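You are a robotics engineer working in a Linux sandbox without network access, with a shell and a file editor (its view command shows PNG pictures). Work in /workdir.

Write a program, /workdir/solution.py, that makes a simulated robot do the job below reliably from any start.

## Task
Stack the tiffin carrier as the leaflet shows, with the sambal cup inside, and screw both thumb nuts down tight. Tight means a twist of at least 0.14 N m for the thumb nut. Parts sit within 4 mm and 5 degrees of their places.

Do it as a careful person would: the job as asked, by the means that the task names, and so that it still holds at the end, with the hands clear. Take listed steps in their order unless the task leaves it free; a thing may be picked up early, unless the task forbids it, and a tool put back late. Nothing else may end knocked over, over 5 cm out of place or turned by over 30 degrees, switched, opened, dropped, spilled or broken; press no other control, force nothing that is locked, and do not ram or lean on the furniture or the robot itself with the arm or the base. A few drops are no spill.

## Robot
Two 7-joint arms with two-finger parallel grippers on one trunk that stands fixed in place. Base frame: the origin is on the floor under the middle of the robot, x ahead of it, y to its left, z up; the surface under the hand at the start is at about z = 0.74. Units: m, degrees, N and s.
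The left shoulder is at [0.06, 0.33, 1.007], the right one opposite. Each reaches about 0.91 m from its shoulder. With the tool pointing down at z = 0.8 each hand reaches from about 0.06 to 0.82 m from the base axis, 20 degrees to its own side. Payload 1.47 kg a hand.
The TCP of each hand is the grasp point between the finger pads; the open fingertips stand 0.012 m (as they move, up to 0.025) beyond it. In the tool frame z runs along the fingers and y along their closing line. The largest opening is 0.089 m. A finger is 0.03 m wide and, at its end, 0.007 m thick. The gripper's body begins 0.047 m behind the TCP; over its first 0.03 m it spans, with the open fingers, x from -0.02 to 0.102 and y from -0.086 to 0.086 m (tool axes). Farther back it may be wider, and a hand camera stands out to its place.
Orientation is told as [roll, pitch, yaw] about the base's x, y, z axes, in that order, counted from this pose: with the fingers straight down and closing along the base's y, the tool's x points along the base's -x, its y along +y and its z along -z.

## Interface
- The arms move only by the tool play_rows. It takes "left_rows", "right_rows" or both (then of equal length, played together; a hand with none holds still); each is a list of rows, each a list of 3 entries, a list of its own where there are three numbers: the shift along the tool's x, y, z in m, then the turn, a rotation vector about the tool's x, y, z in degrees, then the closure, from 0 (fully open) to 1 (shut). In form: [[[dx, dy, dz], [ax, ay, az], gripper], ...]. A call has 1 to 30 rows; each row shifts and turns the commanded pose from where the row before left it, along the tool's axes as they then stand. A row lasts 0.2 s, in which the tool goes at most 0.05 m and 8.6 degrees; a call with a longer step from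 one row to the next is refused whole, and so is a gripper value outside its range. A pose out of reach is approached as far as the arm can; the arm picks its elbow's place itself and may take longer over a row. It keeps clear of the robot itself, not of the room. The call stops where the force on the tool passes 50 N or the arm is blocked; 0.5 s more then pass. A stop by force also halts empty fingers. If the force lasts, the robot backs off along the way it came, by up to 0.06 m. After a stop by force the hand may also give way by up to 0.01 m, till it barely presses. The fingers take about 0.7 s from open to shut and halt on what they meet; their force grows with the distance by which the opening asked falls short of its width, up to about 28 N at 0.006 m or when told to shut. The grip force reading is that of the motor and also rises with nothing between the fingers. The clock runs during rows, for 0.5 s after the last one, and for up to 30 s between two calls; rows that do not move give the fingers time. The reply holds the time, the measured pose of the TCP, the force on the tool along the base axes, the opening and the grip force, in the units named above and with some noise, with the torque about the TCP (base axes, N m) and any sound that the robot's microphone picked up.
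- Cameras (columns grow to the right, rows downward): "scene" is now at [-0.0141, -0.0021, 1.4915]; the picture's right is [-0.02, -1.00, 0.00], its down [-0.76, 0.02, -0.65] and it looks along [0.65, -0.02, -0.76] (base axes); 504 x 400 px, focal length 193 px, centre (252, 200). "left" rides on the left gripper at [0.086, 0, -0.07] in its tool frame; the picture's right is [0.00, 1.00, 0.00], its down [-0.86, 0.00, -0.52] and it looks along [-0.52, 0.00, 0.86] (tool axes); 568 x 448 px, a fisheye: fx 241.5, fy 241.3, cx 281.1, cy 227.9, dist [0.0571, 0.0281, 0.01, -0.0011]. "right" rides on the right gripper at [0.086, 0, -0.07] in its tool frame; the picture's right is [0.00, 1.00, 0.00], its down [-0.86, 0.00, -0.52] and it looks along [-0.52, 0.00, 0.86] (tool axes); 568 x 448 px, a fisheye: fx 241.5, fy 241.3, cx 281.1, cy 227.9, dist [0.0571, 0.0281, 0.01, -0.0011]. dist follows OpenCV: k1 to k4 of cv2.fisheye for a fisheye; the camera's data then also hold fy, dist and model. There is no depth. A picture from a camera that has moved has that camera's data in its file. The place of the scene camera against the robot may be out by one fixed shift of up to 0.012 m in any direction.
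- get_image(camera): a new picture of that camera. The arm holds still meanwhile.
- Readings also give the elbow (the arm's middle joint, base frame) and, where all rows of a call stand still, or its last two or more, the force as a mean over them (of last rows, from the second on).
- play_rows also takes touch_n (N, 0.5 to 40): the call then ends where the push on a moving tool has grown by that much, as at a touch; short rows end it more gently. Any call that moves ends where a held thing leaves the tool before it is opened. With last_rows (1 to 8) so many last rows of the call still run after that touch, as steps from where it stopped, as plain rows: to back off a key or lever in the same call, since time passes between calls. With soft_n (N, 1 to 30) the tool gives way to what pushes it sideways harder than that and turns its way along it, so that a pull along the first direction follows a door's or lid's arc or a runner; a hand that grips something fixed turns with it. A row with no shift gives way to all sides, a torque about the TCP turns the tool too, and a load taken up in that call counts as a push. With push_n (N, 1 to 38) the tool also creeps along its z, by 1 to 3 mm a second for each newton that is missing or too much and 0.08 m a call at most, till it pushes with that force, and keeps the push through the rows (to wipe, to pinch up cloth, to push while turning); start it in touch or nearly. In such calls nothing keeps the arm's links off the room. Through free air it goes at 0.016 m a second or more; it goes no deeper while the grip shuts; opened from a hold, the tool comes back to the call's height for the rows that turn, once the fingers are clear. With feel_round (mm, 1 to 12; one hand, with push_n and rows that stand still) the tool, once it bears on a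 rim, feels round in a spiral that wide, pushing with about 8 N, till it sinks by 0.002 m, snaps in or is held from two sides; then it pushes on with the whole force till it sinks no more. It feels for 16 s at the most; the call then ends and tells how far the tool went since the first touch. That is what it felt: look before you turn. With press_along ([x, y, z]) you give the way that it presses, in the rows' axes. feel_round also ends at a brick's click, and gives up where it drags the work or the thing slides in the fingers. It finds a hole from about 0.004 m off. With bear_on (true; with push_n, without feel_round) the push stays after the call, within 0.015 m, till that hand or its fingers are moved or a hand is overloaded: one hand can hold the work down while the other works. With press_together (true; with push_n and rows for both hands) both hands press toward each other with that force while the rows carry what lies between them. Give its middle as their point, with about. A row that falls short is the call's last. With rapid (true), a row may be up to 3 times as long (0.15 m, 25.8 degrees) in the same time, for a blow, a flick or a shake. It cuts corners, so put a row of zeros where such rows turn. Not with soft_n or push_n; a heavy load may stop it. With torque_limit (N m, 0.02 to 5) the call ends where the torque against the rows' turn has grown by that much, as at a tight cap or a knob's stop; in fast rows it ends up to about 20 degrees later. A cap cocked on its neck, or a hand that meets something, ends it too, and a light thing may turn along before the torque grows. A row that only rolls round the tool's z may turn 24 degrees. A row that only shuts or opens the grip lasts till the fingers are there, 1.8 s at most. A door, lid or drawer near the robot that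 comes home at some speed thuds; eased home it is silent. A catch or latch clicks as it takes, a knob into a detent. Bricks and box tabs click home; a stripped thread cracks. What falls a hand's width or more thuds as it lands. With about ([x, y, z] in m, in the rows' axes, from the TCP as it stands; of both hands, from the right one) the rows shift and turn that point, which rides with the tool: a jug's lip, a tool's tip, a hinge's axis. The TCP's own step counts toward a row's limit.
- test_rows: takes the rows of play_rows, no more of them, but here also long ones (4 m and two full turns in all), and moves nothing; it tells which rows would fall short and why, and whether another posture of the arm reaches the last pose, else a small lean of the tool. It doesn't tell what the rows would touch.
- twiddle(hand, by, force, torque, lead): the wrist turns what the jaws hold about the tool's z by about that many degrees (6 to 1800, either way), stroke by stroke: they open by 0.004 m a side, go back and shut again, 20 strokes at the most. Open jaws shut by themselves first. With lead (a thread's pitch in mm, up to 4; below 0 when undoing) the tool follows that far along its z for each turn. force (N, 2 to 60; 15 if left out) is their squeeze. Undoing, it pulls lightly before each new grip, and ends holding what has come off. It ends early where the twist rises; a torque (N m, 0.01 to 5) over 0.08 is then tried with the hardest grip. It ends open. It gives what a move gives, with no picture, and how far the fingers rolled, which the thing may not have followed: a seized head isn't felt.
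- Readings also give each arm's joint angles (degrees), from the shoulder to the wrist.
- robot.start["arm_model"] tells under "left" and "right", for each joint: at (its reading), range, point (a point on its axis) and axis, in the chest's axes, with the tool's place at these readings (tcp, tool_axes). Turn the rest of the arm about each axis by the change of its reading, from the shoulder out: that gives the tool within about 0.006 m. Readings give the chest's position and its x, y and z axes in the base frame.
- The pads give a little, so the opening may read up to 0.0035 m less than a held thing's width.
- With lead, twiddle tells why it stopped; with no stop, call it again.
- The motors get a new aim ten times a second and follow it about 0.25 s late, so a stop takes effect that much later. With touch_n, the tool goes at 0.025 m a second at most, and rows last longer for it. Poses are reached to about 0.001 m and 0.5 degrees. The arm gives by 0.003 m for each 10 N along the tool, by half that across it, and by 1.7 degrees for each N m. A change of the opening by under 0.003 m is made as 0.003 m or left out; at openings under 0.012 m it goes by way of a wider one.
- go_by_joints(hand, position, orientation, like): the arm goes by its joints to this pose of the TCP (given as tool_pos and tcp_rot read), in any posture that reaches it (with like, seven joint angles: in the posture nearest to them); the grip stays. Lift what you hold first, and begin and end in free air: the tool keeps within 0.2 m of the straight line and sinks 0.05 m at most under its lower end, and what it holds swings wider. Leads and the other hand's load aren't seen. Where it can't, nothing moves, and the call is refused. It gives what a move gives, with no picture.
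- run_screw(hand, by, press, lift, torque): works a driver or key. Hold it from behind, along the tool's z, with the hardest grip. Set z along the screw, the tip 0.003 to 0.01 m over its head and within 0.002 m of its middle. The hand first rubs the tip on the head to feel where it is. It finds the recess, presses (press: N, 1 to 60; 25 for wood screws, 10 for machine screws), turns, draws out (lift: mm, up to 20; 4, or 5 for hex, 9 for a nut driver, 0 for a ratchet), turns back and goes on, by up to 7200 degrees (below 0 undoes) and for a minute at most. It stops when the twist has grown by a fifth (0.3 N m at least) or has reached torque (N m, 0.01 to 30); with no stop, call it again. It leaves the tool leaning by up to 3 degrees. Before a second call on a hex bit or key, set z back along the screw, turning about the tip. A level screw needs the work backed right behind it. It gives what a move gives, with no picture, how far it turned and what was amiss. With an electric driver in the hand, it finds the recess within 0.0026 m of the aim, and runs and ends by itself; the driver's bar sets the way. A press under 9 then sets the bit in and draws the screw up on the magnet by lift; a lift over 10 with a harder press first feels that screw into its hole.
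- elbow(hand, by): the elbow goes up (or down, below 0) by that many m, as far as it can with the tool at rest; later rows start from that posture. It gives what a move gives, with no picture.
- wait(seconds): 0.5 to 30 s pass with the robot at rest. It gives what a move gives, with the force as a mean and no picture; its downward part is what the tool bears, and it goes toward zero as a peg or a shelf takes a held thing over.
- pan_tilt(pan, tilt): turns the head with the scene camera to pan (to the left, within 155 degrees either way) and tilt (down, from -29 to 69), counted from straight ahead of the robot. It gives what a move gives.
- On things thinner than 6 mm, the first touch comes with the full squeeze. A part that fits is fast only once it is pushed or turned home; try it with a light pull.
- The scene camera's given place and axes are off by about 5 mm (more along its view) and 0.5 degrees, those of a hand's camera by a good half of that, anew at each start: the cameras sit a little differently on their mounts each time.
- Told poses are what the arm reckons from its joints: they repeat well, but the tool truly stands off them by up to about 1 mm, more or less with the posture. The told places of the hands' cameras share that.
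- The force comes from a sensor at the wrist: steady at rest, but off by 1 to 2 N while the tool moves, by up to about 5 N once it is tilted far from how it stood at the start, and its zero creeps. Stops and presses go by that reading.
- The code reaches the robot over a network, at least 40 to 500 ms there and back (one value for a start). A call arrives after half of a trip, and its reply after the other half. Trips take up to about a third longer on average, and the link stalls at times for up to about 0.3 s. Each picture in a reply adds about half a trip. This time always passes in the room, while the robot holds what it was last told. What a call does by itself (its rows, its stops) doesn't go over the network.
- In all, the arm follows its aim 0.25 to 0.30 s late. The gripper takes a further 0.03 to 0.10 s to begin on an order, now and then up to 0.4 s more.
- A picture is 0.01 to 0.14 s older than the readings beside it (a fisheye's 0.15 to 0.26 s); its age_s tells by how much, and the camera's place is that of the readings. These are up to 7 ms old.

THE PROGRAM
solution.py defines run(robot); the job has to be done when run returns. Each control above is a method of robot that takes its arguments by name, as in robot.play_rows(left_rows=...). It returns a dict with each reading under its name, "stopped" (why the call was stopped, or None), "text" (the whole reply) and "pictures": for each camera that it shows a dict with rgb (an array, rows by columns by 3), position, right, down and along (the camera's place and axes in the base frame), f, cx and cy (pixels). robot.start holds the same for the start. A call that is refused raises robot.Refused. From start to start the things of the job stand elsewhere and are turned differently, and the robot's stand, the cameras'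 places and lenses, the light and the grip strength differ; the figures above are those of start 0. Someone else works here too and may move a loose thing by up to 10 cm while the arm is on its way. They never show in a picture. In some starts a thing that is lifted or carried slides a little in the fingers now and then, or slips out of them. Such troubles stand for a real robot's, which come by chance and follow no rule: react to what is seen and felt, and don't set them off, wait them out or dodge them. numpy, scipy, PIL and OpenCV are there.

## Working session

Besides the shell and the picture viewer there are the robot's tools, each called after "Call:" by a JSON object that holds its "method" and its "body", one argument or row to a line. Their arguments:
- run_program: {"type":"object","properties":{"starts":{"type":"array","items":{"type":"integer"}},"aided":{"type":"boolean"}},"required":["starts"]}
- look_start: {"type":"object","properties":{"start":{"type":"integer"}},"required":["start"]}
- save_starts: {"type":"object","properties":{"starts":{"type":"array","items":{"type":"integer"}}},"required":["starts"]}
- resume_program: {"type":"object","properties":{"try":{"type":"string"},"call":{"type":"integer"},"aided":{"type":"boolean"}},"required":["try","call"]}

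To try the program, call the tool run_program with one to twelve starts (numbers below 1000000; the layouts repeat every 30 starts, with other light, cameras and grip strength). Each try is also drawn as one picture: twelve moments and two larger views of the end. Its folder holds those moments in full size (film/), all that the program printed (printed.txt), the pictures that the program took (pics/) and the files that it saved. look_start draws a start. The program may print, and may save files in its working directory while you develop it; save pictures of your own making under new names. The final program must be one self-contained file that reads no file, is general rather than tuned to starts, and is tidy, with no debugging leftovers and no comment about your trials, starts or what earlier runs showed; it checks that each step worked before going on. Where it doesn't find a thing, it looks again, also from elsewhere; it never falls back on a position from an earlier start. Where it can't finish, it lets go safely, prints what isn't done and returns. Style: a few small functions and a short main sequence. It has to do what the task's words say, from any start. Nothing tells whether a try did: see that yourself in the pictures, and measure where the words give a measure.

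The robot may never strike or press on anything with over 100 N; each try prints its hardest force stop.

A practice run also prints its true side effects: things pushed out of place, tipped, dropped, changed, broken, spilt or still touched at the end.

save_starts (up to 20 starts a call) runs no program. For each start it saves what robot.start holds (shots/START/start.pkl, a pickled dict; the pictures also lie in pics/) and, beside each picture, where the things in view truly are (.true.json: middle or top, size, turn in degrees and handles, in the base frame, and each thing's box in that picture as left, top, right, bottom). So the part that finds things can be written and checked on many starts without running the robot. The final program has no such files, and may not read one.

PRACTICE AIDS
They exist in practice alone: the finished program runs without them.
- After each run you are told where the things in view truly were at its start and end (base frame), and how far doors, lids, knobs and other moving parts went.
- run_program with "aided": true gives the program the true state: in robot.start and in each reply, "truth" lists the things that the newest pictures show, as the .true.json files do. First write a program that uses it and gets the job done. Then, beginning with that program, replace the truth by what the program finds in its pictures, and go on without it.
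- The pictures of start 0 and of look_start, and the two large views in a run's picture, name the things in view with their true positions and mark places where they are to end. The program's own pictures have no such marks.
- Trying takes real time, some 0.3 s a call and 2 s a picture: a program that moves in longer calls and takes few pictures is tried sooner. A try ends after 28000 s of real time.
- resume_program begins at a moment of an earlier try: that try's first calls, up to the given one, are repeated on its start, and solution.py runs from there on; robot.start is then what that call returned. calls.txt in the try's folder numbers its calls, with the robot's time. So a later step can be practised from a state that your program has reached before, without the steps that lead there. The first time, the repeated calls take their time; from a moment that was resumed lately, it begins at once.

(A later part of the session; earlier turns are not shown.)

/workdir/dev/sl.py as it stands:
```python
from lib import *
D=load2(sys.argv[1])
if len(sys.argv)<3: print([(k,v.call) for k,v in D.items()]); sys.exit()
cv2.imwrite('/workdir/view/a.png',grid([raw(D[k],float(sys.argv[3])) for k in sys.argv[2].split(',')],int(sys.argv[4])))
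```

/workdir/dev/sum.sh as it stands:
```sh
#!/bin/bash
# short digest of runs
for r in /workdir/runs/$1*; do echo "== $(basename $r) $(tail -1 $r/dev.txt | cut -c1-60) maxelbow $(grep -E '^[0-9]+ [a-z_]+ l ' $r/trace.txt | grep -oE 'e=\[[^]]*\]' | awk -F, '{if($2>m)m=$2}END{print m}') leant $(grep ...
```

Call:
{"method": "run_program", "body": {
  "starts": [58,38,55,33,54,40,57,43],
  "aided": true
}}

```text
start 58: the program ran to its end; ended at 919 s after 429 calls; force stops 0; side effects: none; picture: runs/016_start58/film.png
truly, at the start (base frame, m): carrier frame middle [0.56, -0.117, 0.847], turned -80.0 degrees; green tiffin tin middle [0.627, -0.473, 0.773], turned 2.0 degrees; yellow tiffin tin middle [0.615, 0.245, 0.773], turned 0.0 degrees; red tiffin tin middle [0.615, 0.095, 0.773], turned 0.0 degrees; sambal cup middle [0.495, 0.17, 0.761], turned 180.0 degrees; tiffin lid middle [0.646, -0.329, 0.76], turned -178.0 degrees; carrying handle middle [0.498, -0.39, 0.769], turned -88.0 degrees; thumb nut middle [0.644, 0.338, 0.748], turned 12.0 degrees; thumb nut middle [0.498, 0.038, 0.752], turned -90.0 degrees; cream tray middle [0.594, -0.406, 0.747], turned -88.0 degrees; beige tray middle [0.58, 0.17, 0.747], turned -90.0 degrees
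truly, at the end (base frame, m): carrier frame middle [0.544, -0.082, 0.847], turned -134.0 degrees; green tiffin tin middle [0.545, -0.081, 0.774], turned 46.0 degrees; yellow tiffin tin middle [0.545, -0.082, 0.826], turned 47.0 degrees; red tiffin tin middle [0.545, -0.082, 0.878], turned 47.0 degrees; tiffin lid middle [0.545, -0.08, 0.917], turned -164.0 degrees; carrying handle middle [0.545, -0.081, 0.958], turned 46.0 degrees; thumb nut middle [0.598, -0.025, 0.946], turned -60.0 degrees; thumb nut middle [0.491, -0.138, 0.946], turned 79.0 degrees; beige tray middle [0.58, 0.17, 0.747], turned -90.0 degrees; cream tray middle [0.594, -0.406, 0.747], turned -88.0 degrees; tiffin leaflet middle [0.853, 0.142, 0.873], turned -84.0 degrees
The carrier is stacked and both thumb nuts are tight.

start 38: the program ran to its end; ended at 1086 s after 459 calls; force stops 0; side effects: none; picture: runs/016_start38/film.png
truly, at the start (base frame, m): carrier frame middle [0.72, 0.084, 0.847], turned -164.0 degrees; green tiffin tin middle [0.739, -0.281, 0.773], turned 12.0 degrees; yellow tiffin tin middle [0.715, 0.445, 0.773], turned 0.0 degrees; red tiffin tin middle [0.715, 0.295, 0.773], turned 0.0 degrees; sambal cup middle [0.595, 0.37, 0.761], turned 180.0 degrees; tiffin lid middle [0.75, -0.125, 0.76], turned -180.0 degrees; carrying handle middle [0.6, -0.18, 0.769], turned -90.0 degrees; thumb nut middle [0.585, 0.285, 0.752], turned 180.0 degrees; beige tray middle [0.68, 0.37, 0.747], turned -90.0 degrees
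truly, at the end (base frame, m): carrier frame middle [0.599, 0.044, 0.847], turned -146.0 degrees; green tiffin tin middle [0.6, 0.044, 0.774], turned 34.0 degrees; yellow tiffin tin middle [0.6, 0.044, 0.826], turned 34.0 degrees; red tiffin tin middle [0.6, 0.044, 0.878], turned 34.0 degrees; tiffin lid middle [0.598, 0.043, 0.917], turned -176.0 degrees; carrying handle middle [0.599, 0.043, 0.958], turned -146.0 degrees; thumb nut middle [0.534, 0.0, 0.946], turned -16.0 degrees; thumb nut middle [0.663, 0.088, 0.946], turned -175.0 degrees; beige tray middle [0.68, 0.37, 0.747], turned -90.0 degrees; cream tray middle [0.695, -0.2, 0.747], turned -90.0 degrees
truly, parts that move: hall door lever turns from 0 (shut) to 40 (open) degrees: -0 at the start, -0 to -0 on the way, -0 at the end
Trouble: the green tin is not where it was seen
Trouble: the green tin does not sit in its place
The carrier is stacked and both thumb nuts are tight.

start 55: the program ran to its end; ended at 1016 s after 467 calls; force stops 0; side effects: none; picture: runs/016_start55/film.png
truly, at the start (base frame, m): carrier frame middle [0.607, -0.005, 0.847], turned 161.0 degrees; green tiffin tin middle [0.66, -0.368, 0.773], turned 0.0 degrees; yellow tiffin tin middle [0.67, 0.348, 0.773], turned 2.0 degrees; red tiffin tin middle [0.674, 0.198, 0.773], turned 2.0 degrees; sambal cup middle [0.552, 0.269, 0.761], turned -178.0 degrees; tiffin lid middle [0.685, -0.225, 0.76], turned 180.0 degrees; carrying handle middle [0.535, -0.28, 0.769], turned -90.0 degrees; thumb nut middle [0.54, 0.354, 0.752], turned -178.0 degrees; thumb nut middle [0.531, 0.147, 0.752], turned -175.0 degrees; beige tray middle [0.637, 0.272, 0.747], turned -88.0 degrees
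truly, at the end (base frame, m): carrier frame middle [0.537, 0.025, 0.847], turned 160.0 degrees; green tiffin tin middle [0.537, 0.025, 0.774], turned -20.0 degrees; yellow tiffin tin middle [0.538, 0.026, 0.826], turned -20.0 degrees; red tiffin tin middle [0.538, 0.026, 0.878], turned -20.0 degrees; tiffin lid middle [0.537, 0.026, 0.917], turned -170.0 degrees; carrying handle middle [0.537, 0.026, 0.958], turned -20.0 degrees; thumb nut middle [0.61, -0.002, 0.946], turned 160.0 degrees; thumb nut middle [0.464, 0.053, 0.946], turned 73.0 degrees; cream tray middle [0.63, -0.3, 0.747], turned -90.0 degrees; beige tray middle [0.637, 0.272, 0.747], turned -88.0 degrees
Trouble: the handle is not where it was seen
Trouble: the handle does not sit in its place
Trouble: the first thumb nut does not sit in its place
The carrier is stacked and both thumb nuts are tight.

start 33: the program ran to its end; ended at 1125 s after 475 calls; force stops 0; side effects: none; picture: runs/016_start33/film.png
truly, at the start (base frame, m): carrier frame middle [0.649, -0.058, 0.847], turned 133.0 degrees; green tiffin tin middle [0.722, -0.415, 0.773], turned -4.0 degrees; yellow tiffin tin middle [0.712, 0.295, 0.773], turned 1.0 degrees; red tiffin tin middle [0.714, 0.145, 0.773], turned 1.0 degrees; sambal cup middle [0.593, 0.218, 0.761], turned -179.0 degrees; tiffin lid middle [0.755, -0.274, 0.76], turned 176.0 degrees; carrying handle middle [0.602, -0.32, 0.769], turned -94.0 degrees; thumb nut middle [0.582, 0.303, 0.752], turned -179.0 degrees; thumb nut middle [0.584, 0.133, 0.752], turned -179.0 degrees; beige tray middle [0.678, 0.219, 0.747], turned -89.0 degrees; cream tray middle [0.696, -0.346, 0.747], turned -94.0 degrees
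truly, at the end (base frame, m): carrier frame middle [0.585, -0.017, 0.847], turned 44.0 degrees; green tiffin tin middle [0.586, -0.017, 0.774], turned 44.0 degrees; yellow tiffin tin middle [0.585, -0.016, 0.826], turned 44.0 degrees; red tiffin tin middle [0.586, -0.017, 0.878], turned 44.0 degrees; tiffin lid middle [0.585, -0.016, 0.917], turned -166.0 degrees; carrying handle middle [0.585, -0.017, 0.958], turned -136.0 degrees; thumb nut middle [0.641, 0.036, 0.946], turned -166.0 degrees; thumb nut middle [0.528, -0.071, 0.946], turned 117.0 degrees; beige tray middle [0.678, 0.219, 0.747], turned -89.0 degrees; cream tray middle [0.696, -0.346, 0.747], turned -94.0 degrees
truly, parts that move: hall door lever turns from 0 (shut) to 40 (open) degrees: -0 at the start, -0 to -0 on the way, -0 at the end
Trouble: the handle does not sit right in the fingers
Trouble: the handle does not sit in its place
The carrier is stacked and both thumb nuts are tight.

start 54: the program ran to its end; ended at 928 s after 420 calls; force stops 0; side effects: none; picture: runs/016_start54/film.png
truly, at the start (base frame, m): carrier frame middle [0.634, 0.068, 0.847], turned 98.0 degrees; green tiffin tin middle [0.672, -0.272, 0.773], turned 0.0 degrees; yellow tiffin tin middle [0.665, 0.445, 0.773], turned 0.0 degrees; red tiffin tin middle [0.665, 0.295, 0.773], turned 0.0 degrees; sambal cup middle [0.545, 0.37, 0.761], turned -180.0 degrees; tiffin lid middle [0.697, -0.129, 0.76], turned -180.0 degrees; carrying handle middle [0.553, -0.243, 0.769], turned 87.0 degrees; thumb nut middle [0.579, 0.539, 0.748], turned 39.0 degrees; thumb nut middle [0.533, 0.243, 0.752], turned -98.0 degrees; cream tray middle [0.642, -0.204, 0.747], turned -90.0 degrees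; beige tray middle [0.63, 0.37, 0.747], turned -90.0 degrees
truly, at the end (base frame, m): carrier frame middle [0.57, 0.067, 0.847], turned 98.0 degrees; green tiffin tin middle [0.57, 0.066, 0.774], turned -82.0 degrees; yellow tiffin tin middle [0.569, 0.066, 0.826], turned -82.0 degrees; red tiffin tin middle [0.571, 0.066, 0.878], turned -82.0 degrees; tiffin lid middle [0.57, 0.066, 0.917], turned 158.0 degrees; carrying handle middle [0.57, 0.067, 0.958], turned 99.0 degrees; thumb nut middle [0.581, -0.01, 0.946], turned -102.0 degrees; thumb nut middle [0.558, 0.144, 0.946], turned 121.0 degrees; beige tray middle [0.63, 0.37, 0.747], turned -90.0 degrees; cream tray middle [0.642, -0.204, 0.747], turned -90.0 degrees
The carrier is stacked and both thumb nuts are tight.

start 40: the program ran to its end; ended at 1134 s after 445 calls; force stops 0; side effects: none; picture: runs/016_start40/film.png
truly, at the start (base frame, m): carrier frame middle [0.67, 0.019, 0.847], turned 180.0 degrees; green tiffin tin middle [0.666, -0.317, 0.773], turned -5.0 degrees; yellow tiffin tin middle [0.649, 0.384, 0.773], turned 2.0 degrees; red tiffin tin middle [0.654, 0.234, 0.773], turned 2.0 degrees; sambal cup middle [0.531, 0.305, 0.761], turned -178.0 degrees; tiffin lid middle [0.703, -0.176, 0.76], turned 175.0 degrees; carrying handle middle [0.549, -0.219, 0.769], turned -95.0 degrees; thumb nut middle [0.519, 0.39, 0.752], turned -178.0 degrees; thumb nut middle [0.524, 0.22, 0.752], turned -178.0 degrees; beige tray middle [0.616, 0.308, 0.747], turned -88.0 degrees; cream tray middle [0.642, -0.246, 0.747], turned -95.0 degrees
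truly, at the end (base frame, m): carrier frame middle [0.558, 0.047, 0.847], turned 175.0 degrees; green tiffin tin middle [0.559, 0.047, 0.774], turned -5.0 degrees; yellow tiffin tin middle [0.558, 0.048, 0.826], turned -6.0 degrees; red tiffin tin middle [0.559, 0.047, 0.878], turned -5.0 degrees; tiffin lid middle [0.558, 0.048, 0.917], turned 175.0 degrees; carrying handle middle [0.559, 0.047, 0.958], turned 175.0 degrees; thumb nut middle [0.48, 0.054, 0.946], turned 162.0 degrees; thumb nut middle [0.635, 0.04, 0.946], turned 159.0 degrees; cream tray middle [0.642, -0.246, 0.747], turned -95.0 degrees; beige tray middle [0.616, 0.308, 0.747], turned -88.0 degrees
Trouble: the fingers do not close on the second thumb nut
Trouble: the second thumb nut does not sit in its place
The carrier is stacked and both thumb nuts are tight.

start 57: the program ran to its end; ended at 996 s after 466 calls; force stops 0; side effects: none; picture: runs/016_start57/film.png
truly, at the start (base frame, m): carrier frame middle [0.621, 0.003, 0.847], turned -90.0 degrees; green tiffin tin middle [0.618, -0.366, 0.773], turned 3.0 degrees; yellow tiffin tin middle [0.622, 0.339, 0.773], turned 1.0 degrees; red tiffin tin middle [0.624, 0.189, 0.773], turned 1.0 degrees; sambal cup middle [0.503, 0.263, 0.761], turned -179.0 degrees; tiffin lid middle [0.635, -0.221, 0.76], turned -177.0 degrees; carrying handle middle [0.488, -0.284, 0.769], turned -87.0 degrees; thumb nut middle [0.606, 0.44, 0.748], turned -160.0 degrees; thumb nut middle [0.498, 0.142, 0.752], turned -162.0 degrees; cream tray middle [0.584, -0.299, 0.747], turned -87.0 degrees; beige tray middle [0.588, 0.264, 0.747], turned -89.0 degrees
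truly, at the end (base frame, m): carrier frame middle [0.594, 0.008, 0.847], turned -109.0 degrees; green tiffin tin middle [0.595, 0.008, 0.774], turned 71.0 degrees; yellow tiffin tin middle [0.595, 0.007, 0.826], turned 71.0 degrees; red tiffin tin middle [0.596, 0.007, 0.878], turned 71.0 degrees; tiffin lid middle [0.596, 0.007, 0.917], turned -139.0 degrees; carrying handle middle [0.595, 0.007, 0.958], turned -109.0 degrees; thumb nut middle [0.619, 0.082, 0.946], turned 25.0 degrees; thumb nut middle [0.569, -0.066, 0.946], turned -153.0 degrees; cream tray middle [0.584, -0.299, 0.747], turned -87.0 degrees; beige tray middle [0.588, 0.264, 0.747], turned -89.0 degrees
Trouble: the fingers do not go round the green tin
Trouble: the green tin does not sit in its place
The carrier is stacked and both thumb nuts are tight.

start 43: the program ran to its end; ended at 546 s after 195 calls; force stops 0; side effects: none; picture: runs/016_start43/film.png
truly, at the start (base frame, m): carrier frame middle [0.668, -0.008, 0.847], turned -86.0 degrees; green tiffin tin middle [0.71, -0.363, 0.773], turned -3.0 degrees; yellow tiffin tin middle [0.708, 0.34, 0.773], turned 3.0 degrees; red tiffin tin middle [0.715, 0.19, 0.773], turned 3.0 degrees; sambal cup middle [0.592, 0.26, 0.761], turned -177.0 degrees; tiffin lid middle [0.743, -0.222, 0.76], turned 177.0 degrees; carrying handle middle [0.59, -0.268, 0.769], turned -93.0 degrees; thumb nut middle [0.578, 0.344, 0.752], turned -177.0 degrees; thumb nut middle [0.586, 0.174, 0.752], turned -177.0 degrees; beige tray middle [0.677, 0.264, 0.747], turned -87.0 degrees; hall door lever middle [0.189, 0.622, 1.021], turned to -0.0 degrees (shut 0.0, open 40.0)
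truly, at the end (base frame, m): carrier frame middle [0.595, 0.013, 0.847], turned -115.0 degrees; green tiffin tin middle [0.595, 0.013, 0.774], turned 64.0 degrees; yellow tiffin tin middle [0.708, 0.34, 0.773], turned 3.0 degrees; red tiffin tin middle [0.715, 0.19, 0.773], turned 3.0 degrees; sambal cup middle [0.592, 0.26, 0.761], turned -177.0 degrees; tiffin lid middle [0.743, -0.222, 0.76], turned 177.0 degrees; carrying handle middle [0.59, -0.268, 0.769], turned -93.0 degrees; thumb nut middle [0.578, 0.344, 0.752], turned -177.0 degrees; thumb nut middle [0.586, 0.174, 0.752], turned -177.0 degrees; cream tray middle [0.684, -0.293, 0.747], turned -93.0 degrees; beige tray middle [0.677, 0.264, 0.747], turned -87.0 degrees
truly, parts that move: hall door lever turns from 0 (shut) to 40 (open) degrees: -0 at the start, -0 to -0 on the way, -0 at the end
Trouble: cannot find the sambal cup
Trouble: the yellow tin is not where it was seen
Trouble: the yellow tin does not sit in its place
Trouble: cannot find the sambal cup
Not done: put on the yellow tin, put on the red tin, put on the sambal cup, put on the lid, put on the handle, put on the first thumb nut, put on the second thumb nut, tighten the first thumb nut, tighten the second thumb nut
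```

```bash
cd /workdir; dev/sum.sh 016; cd runs; grep -vE ' hue' 016_start43/dev.txt | cut -c1-140 | head -40; echo; grep -B8 -A3 'first thumb nut does not' 016_start55/dev.txt | cut -c1-150; echo; grep -B5 -A1 'handle does not sit right' 016_start33/dev.txt | cut -c1-150; grep -B3 -A14 'do not close' 016_start40/dev.txt | cut -c1-150
```

```text
== 016_start33 #475 !! The carrier is stacked and both thumb nuts are tight maxelbow  0.352 leant 0 touch2 1
#272 !! Trouble: the handle does not sit right in the fingers [0.73]
#283 !! Trouble: the handle does not sit in its place [-0.11]
== 016_start38 #459 !! The carrier is stacked and both thumb nuts are tight maxelbow  0.393 leant 0 touch2 0
#64 !! Trouble: the green tin is not where it was seen [0.06]
#72 !! Trouble: the green tin does not sit in its place [-0.1]
== 016_start40 #445 !! The carrier is stacked and both thumb nuts are tight maxelbow  0.3392 leant 0 touch2 0
#368 !! Trouble: the fingers do not close on the second thumb nut []
#379 !! Trouble: the second thumb nut does not sit in its place [-0.02]
== 016_start43 #195 !! Not done: put on the yellow tin, put on the red tin, maxelbow  0.3531 leant 0 touch2 0
#35 !! Trouble: cannot find the sambal cup [0.13, 0.14, 0.14, 0.14]
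#154 !! Trouble: the yellow tin is not where it was seen [0.38]
#161 !! Trouble: the yellow tin does not sit in its place [-0.11]
#195 !! Trouble: cannot find the sambal cup [0.2, 0.14, 0.23, 0.19]
== 016_start54 #420 !! The carrier is stacked and both thumb nuts are tight maxelbow  0.3531 leant 0 touch2 0
== 016_start55 #467 !! The carrier is stacked and both thumb nuts are tight maxelbow  0.3361 leant 0 touch2 0
#253 !! Trouble: the handle is not where it was seen [0.11]
#261 !! Trouble: the handle does not sit in its place [-0.12]
#377 !! Trouble: the first thumb nut does not sit in its place [0.41]
== 016_start57 #466 !! The carrier is stacked and both thumb nuts are tight maxelbow  0.3362 leant 0 touch2 0
#64 !! Trouble: the fingers do not go round the green tin []
#75 !! Trouble: the green tin does not sit in its place [-0.05]
== 016_start58 #429 !! The carrier is stacked and both thumb nuts are tight maxelbow  0.3239 leant 0 touch2 0
#35 !! Trouble: cannot find the sambal cup [0.13, 0.14, 0.14, 0.14]
#63  found frame (667.3 -4.8 745.8 y94.2 t0.0) err(-0.7 3.2 5.8 y0.2)
#63  found tray (684.3 -289.3 747.6 y86.3 t0.0) err(0.3 3.7 7.6 y-0.7)
#63  found tray (681.6 265.9 746.8 y92.9 t0.0) err(4.6 1.9 6.8 y-0.1)
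#63  found green tin (709.9 -360.4 748.7 y176.3 t0.0) err(-0.1 2.6 4.7 y-0.7)
#63  found yellow tin (710.9 340.6 748.9 y3.5 t0.0) err(2.9 0.6 4.9 y0.5)
#63  found red tin (718.9 192.8 749.7 y1.9 t0.0) err(3.9 2.8 5.7 y-1.1)
#63  found sambal cup (594.8 261.5 741.0 y-0.0 t0.0) err(2.8 1.5 -3.0 y0.0)
#63  found lid (741.8 -218.4 746.7 y-0.0 t0.0) err(-1.2 3.6 2.7 y0.0)
#63  found handle (589.6 -264.2 744.6 y86.1 t0.0) err(-0.4 3.8 0.6 y-0.9)
#63  found first thumb nut (581.5 345.0 742.1 y-0.0 t0.0) err(3.5 1.0 -1.9 y0.0)
#63  found second thumb nut (590.3 171.9 741.6 y-0.0 t0.0) err(4.3 -2.1 -2.4 y0.0)
#66  see frame 18take (674.9 -7.1 744.5 y93.6 t0.0) err(6.9 0.9 4.5 y-0.4) [0.52]
#70  see frame 19take (673.7 -7.8 742.9 y93.8 t0.0) err(5.7 0.2 2.9 y-0.2) [0.58]
#76  took frame left (78.0 -0.0 179.8 y90.0 t0.0) 0.008
#96 cal left [-2.75 -2.15  8.67 -0.65  0.42  0.36] (595.5 12.6 740.0 y63.9 t0.0) err(0.5 0.6 0.0 y-0.1) [0.36, 0.46, 0.51]
#107 cal right [ 1.68 -2.11  6.09 -0.19  0.26  0.24] (594.4 12.1 740.0 y63.8 t0.0) err(-0.6 0.1 0.0 y-0.2) [0.69, 0.65, 0.6]
#110  see green tin 26take (709.5 -362.4 744.0 y176.3 t0.0) err(-0.5 0.6 0.0 y-0.7) [0.78]
#114  see green tin 27take (710.1 -363.8 744.0 y175.9 t0.0) err(0.1 -0.8 0.0 y-1.1) [0.82]
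#120  took green tin right (-0.0 60.5 52.7 y-0.0 t0.0) 0.0064
#123  inhand 28hand [ 0.2  1.1 -1.9  0.4 -0.2 -0.6] err(-0.7 -0.4 -1.3 y-0.7) [0.7, 0.7]
#128  inhand 29hand [ 0.2  0.1  0.   0.1 -0.2  0.1] err(-0.5 -0.5 -0.7 y-0.1) [0.56, 0.55]
#132  lower True [-0.8 -0.7 -1.3  0.   0.2  0.1] [-0.1 -0.9 -1.6]
#143  inspect 31insp right (594.7 12.6 740.0 y64.2 t0.0) err(-0.3 -0.4 0.0 y-0.8) [0.44, 0.66]
#143 seated green tin [ 0.6  0.8 -1.1  0.6  0.1 -0.2] [0.59] t 400.0
#151  inspect 33insp left (595.5 13.4 740.0 y64.2 t0.0) err(0.5 0.4 0.0 y-0.8) [0.4, 0.14]
#154 !! Trouble: the yellow tin is not where it was seen [0.38]
#161  inspect 36insp left (595.2 13.0 740.0 y64.2 t0.0) err(0.2 -0.0 0.0 y-0.8) [0.43, 0.16]
#161 !! Trouble: the yellow tin does not sit in its place [-0.11]
#195 !! Trouble: cannot find the sambal cup [0.2, 0.14, 0.23, 0.19]
#195 !! Not done: put on the yellow tin, put on the red tin, put on the sambal cup, put on the lid, put on the handle, put on the first thum

#319  see first thumb nut 59take (532.0 147.9 744.0 y1.6 t0.0) err(1.0 0.9 0.0 y0.0) [0.59]
#325  took first thumb nut left (0.0 0.0 36.2 y-120.0 t0.0) 0.0282
#328  inhand 60hand [ 1.1 -0.2  0.2 -0.1  0.  -0. ] err(1.1 0.8 -0.3 y0.0) [0.55]
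#333  inhand 61hand [-1.  -1.2 -1.5  0.3 -0.2  0. ] err(-0.6 -0.3 -1.7 y0.0) [0.63]
#337  lower True [ 0.2  0.3 -1.8  0.3 -0.1 -0.2] [ 0.6 -0.1  0.6]
#347  inspect 63insp left (535.0 24.7 740.0 y159.3 t0.0) err(-1.0 -0.3 0.0 y0.3) [0.34, 0.37]
#347 seated first thumb nut [-0.4 -0.4 -1.7  0.  -0.8  0. ] [0.52] t 516.5
#377  inspect 65insp left (534.4 25.6 740.0 y158.7 t0.0) err(-0.6 -0.4 0.0 y-0.3) [0.35, 0.36]
#377 !! Trouble: the first thumb nut does not sit in its place [0.41]
#395  inspect 67insp left (533.7 25.2 740.0 y159.0 t0.0) err(-1.3 -0.8 0.0 y0.0) [0.36, 0.37]
#395 seated first thumb nut [-0.7 -0.6 -2.1 -0.6 -0.5 -0. ] [0.47] t 750.6
#402  inspect 69insp left (534.9 25.7 740.0 y158.5 t0.0) err(-0.1 -0.3 0.0 y-0.5) [0.47, 0.39]

#256  inspect 44insp right (585.4 -15.5 740.0 y42.5 t0.0) err(-0.6 0.5 0.0 y-0.5) [0.43, 0.49]
#256 seated lid [ 0.7  0.  -1.4 -0.2  0.  -0. ] [0.59] t 450.7
#259  see handle 45take (601.9 -319.3 744.0 y86.0 t0.0) err(-0.1 0.7 0.0 y-0.0) [0.8]
#263  see handle 46take (602.1 -319.7 744.0 y86.1 t0.0) err(0.1 0.3 0.0 y0.1) [0.86]
#269  took handle right (0.0 -0.0 51.0 y180.0 t0.0) 0.0168
#272 !! Trouble: the handle does not sit right in the fingers [0.73]
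#283  inspect 49insp right (585.1 -15.5 740.0 y42.4 t0.0) err(-0.9 0.5 0.0 y-0.6) [0.5, 0.31]
#355  inspect 61insp left (558.8 46.0 740.0 y-5.2 t0.0) err(-1.2 -1.0 0.0 y-0.2) [0.43, 0.39]
#358  see second thumb nut 62take (518.5 389.6 744.0 y1.3 t0.0) err(-0.5 -0.4 0.0 y0.0) [0.75]
#362  see second thumb nut 63take (518.9 389.5 744.0 y1.5 t0.0) err(-0.1 -0.5 0.0 y0.0) [0.82]
#368 !! Trouble: the fingers do not close on the second thumb nut []
#379  inspect 65insp left (559.3 45.9 740.0 y-4.9 t0.0) err(-0.7 -1.1 0.0 y0.1) [0.45, 0.37]
#379 !! Trouble: the second thumb nut does not sit in its place [-0.02]
#385  found frame (559.3 45.9 740.0 y-4.9 t0.0) err(-0.7 -1.1 0.0 y0.1)
#385  found tray (641.8 -246.2 741.2 y85.2 t0.0) err(-0.2 -0.2 1.2 y0.2)
#385  found tray (614.5 307.2 740.6 y91.4 t0.0) err(-1.5 -0.8 0.6 y-0.6)
#385  found second thumb nut (535.9 333.0 742.4 y-0.0 t0.0) err(-2.1 -0.0 -1.6 y0.0)
#388  see second thumb nut 68take (537.3 333.0 744.0 y1.4 t0.0) err(-0.7 0.0 0.0 y0.0) [0.7]
#392  see second thumb nut 69take (537.8 333.0 744.0 y1.4 t0.0) err(-0.2 -0.0 0.0 y0.0) [0.78]
#397  took second thumb nut left (0.0 -0.0 29.7 y180.0 t0.0) 0.0277
#400  inhand 70hand [ 0.1  0.2  0.2  0.1 -0.2 -0. ] err(0.5 -0.9 0.3 y0.0) [0.65]
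#405  inhand 71hand [-0.3 -0.1 -0.2 -0.1 -0.2 -0. ] err(-0.4 -1.1 -0.3 y0.0) [0.52]
#409  lower True [-0.4  0.4 -0.7  0.2  0.2  0.2] [ 0.7 -0.5  0.3]
#419  inspect 73insp left (558.8 45.8 740.0 y-5.1 t0.0) err(-0.2 -1.2 0.0 y-0.1) [0.38, 0.44]
#419 seated second thumb nut [ 0.   0.1 -1.  -0.6  0.2  0. ] [0.54] t 929.2
```

```bash
cd /workdir/dev && python3 sl.py 016_start43 | cut -c1-900
```

```text
[('0search', 4), ('1search', 8), ('2search', 12), ('3search', 15), ('4search', 18), ('5search', 22), ('6search', 26), ('7search', 29), ('8search', 32), ('9search', 35), ('10search', 38), ('11search', 42), ('12search', 46), ('13search', 49), ('14search', 52), ('15search', 56), ('16search', 60), ('17search', 63), ('18take', 66), ('19take', 70), ('20cal', 90), ('21cal', 93), ('22cal', 96), ('23cal', 101), ('24cal', 104), ('25cal', 107), ('26take', 110), ('27take', 114), ('28hand', 123), ('29hand', 128), ('30insp', 140), ('31insp', 143), ('32insp', 148), ('33insp', 151), ('34take', 154), ('35insp', 158), ('36insp', 161), ('37search', 164), ('38search', 167), ('39search', 170), ('40search', 174), ('41search', 178), ('42search', 181), ('43search', 184), ('44search', 188), ('45search', 192), ('46search', 195)]
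```

```bash
cd /workdir/dev && python3 sl.py 016_start43 0search,1search,34take,33insp 1.0 2
```

```text
(no output)
```

View /workdir/view/a.png

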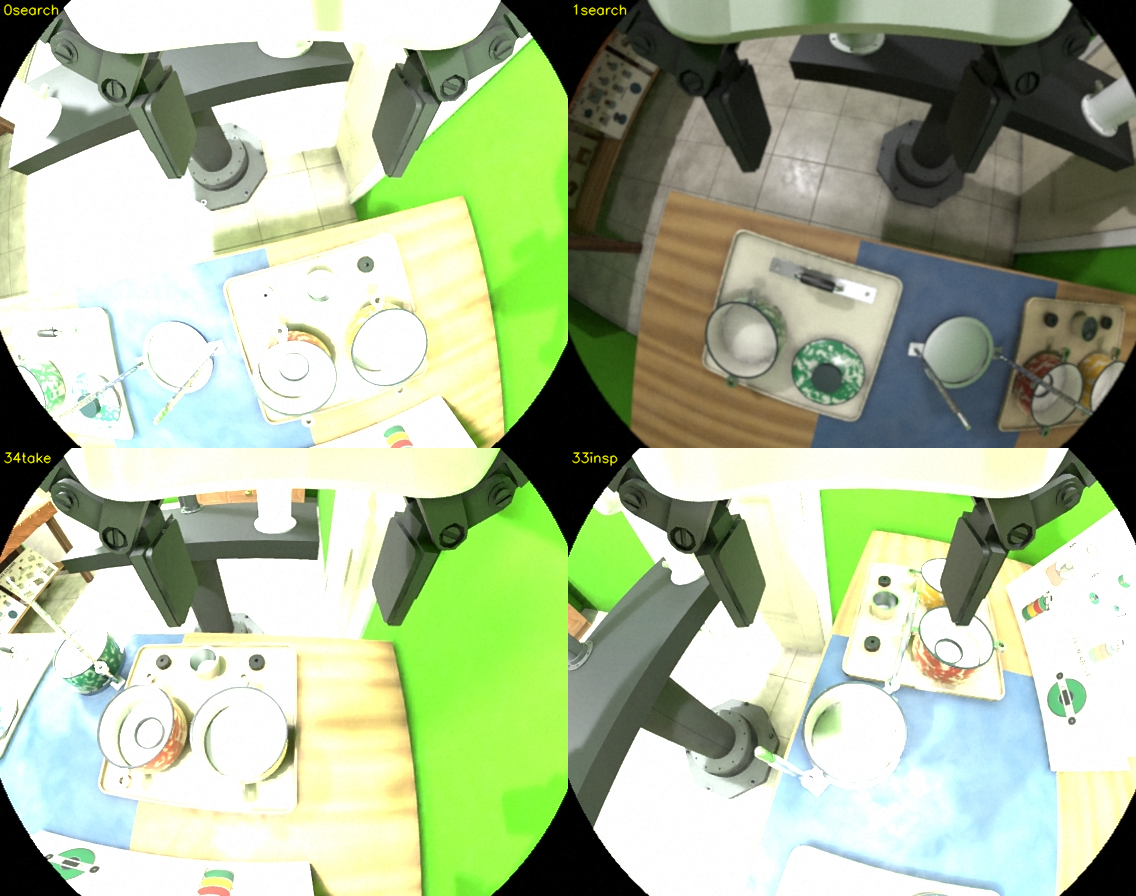

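Call:
{"method": "save_starts", "body": {
  "starts": [43,60,61,62,63,64,65,66,67,68,69,70,71,72,73,74,75,76,77,78]
}}

```text
shots/43: start.pkl, pics/000_scene.true.json, pics/000_right.true.json, pics/000_left.true.json
shots/60: start.pkl, pics/000_scene.true.json, pics/000_right.true.json, pics/000_left.true.json
shots/61: start.pkl, pics/000_scene.true.json, pics/000_right.true.json, pics/000_left.true.json
shots/62: start.pkl, pics/000_scene.true.json, pics/000_right.true.json, pics/000_left.true.json
shots/63: start.pkl, pics/000_scene.true.json, pics/000_right.true.json, pics/000_left.true.json
shots/64: start.pkl, pics/000_scene.true.json, pics/000_right.true.json, pics/000_left.true.json
shots/65: start.pkl, pics/000_scene.true.json, pics/000_right.true.json, pics/000_left.true.json
shots/66: start.pkl, pics/000_scene.true.json, pics/000_right.true.json, pics/000_left.true.json
shots/67: start.pkl, pics/000_scene.true.json, pics/000_right.true.json, pics/000_left.true.json
shots/68: start.pkl, pics/000_scene.true.json, pics/000_right.true.json, pics/000_left.true.json
shots/69: start.pkl, pics/000_scene.true.json, pics/000_right.true.json, pics/000_left.true.json
shots/70: start.pkl, pics/000_scene.true.json, pics/000_right.true.json, pics/000_left.true.json
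shots/71: start.pkl, pics/000_scene.true.json, pics/000_right.true.json, pics/000_left.true.json
shots/72: start.pkl, pics/000_scene.true.json, pics/000_right.true.json, pics/000_left.true.json
shots/73: start.pkl, pics/000_scene.true.json, pics/000_right.true.json, pics/000_left.true.json
shots/74: start.pkl, pics/000_scene.true.json, pics/000_right.true.json, pics/000_left.true.json
shots/75: start.pkl, pics/000_scene.true.json, pics/000_right.true.json, pics/000_left.true.json
shots/76: start.pkl, pics/000_scene.true.json, pics/000_right.true.json, pics/000_left.true.json
shots/77: start.pkl, pics/000_scene.true.json, pics/000_right.true.json, pics/000_left.true.json
shots/78: start.pkl, pics/000_scene.true.json, pics/000_right.true.json, pics/000_left.true.json
```

Call:
{"method": "save_starts", "body": {
  "starts": [79,80,81,82,83,84,85,86,87,88,89,90,91,92,93,94,95,96,97,103]
}}

```text
shots/79: start.pkl, pics/000_scene.true.json, pics/000_right.true.json, pics/000_left.true.json
shots/80: start.pkl, pics/000_scene.true.json, pics/000_right.true.json, pics/000_left.true.json
shots/81: start.pkl, pics/000_scene.true.json, pics/000_right.true.json, pics/000_left.true.json
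shots/82: start.pkl, pics/000_scene.true.json, pics/000_right.true.json, pics/000_left.true.json
shots/83: start.pkl, pics/000_scene.true.json, pics/000_right.true.json, pics/000_left.true.json
shots/84: start.pkl, pics/000_scene.true.json, pics/000_right.true.json, pics/000_left.true.json
shots/85: start.pkl, pics/000_scene.true.json, pics/000_right.true.json, pics/000_left.true.json
shots/86: start.pkl, pics/000_scene.true.json, pics/000_right.true.json, pics/000_left.true.json
shots/87: start.pkl, pics/000_scene.true.json, pics/000_right.true.json, pics/000_left.true.json
shots/88: start.pkl, pics/000_scene.true.json, pics/000_right.true.json, pics/000_left.true.json
shots/89: start.pkl, pics/000_scene.true.json, pics/000_right.true.json, pics/000_left.true.json
shots/90: start.pkl, pics/000_scene.true.json, pics/000_right.true.json, pics/000_left.true.json
shots/91: start.pkl, pics/000_scene.true.json, pics/000_right.true.json, pics/000_left.true.json
shots/92: start.pkl, pics/000_scene.true.json, pics/000_right.true.json, pics/000_left.true.json
shots/93: start.pkl, pics/000_scene.true.json, pics/000_right.true.json, pics/000_left.true.json
shots/94: start.pkl, pics/000_scene.true.json, pics/000_right.true.json, pics/000_left.true.json
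shots/95: start.pkl, pics/000_scene.true.json, pics/000_right.true.json, pics/000_left.true.json
shots/96: start.pkl, pics/000_scene.true.json, pics/000_right.true.json, pics/000_left.true.json
shots/97: start.pkl, pics/000_scene.true.json, pics/000_right.true.json, pics/000_left.true.json
shots/103: start.pkl, pics/000_scene.true.json, pics/000_right.true.json, pics/000_left.true.json
```

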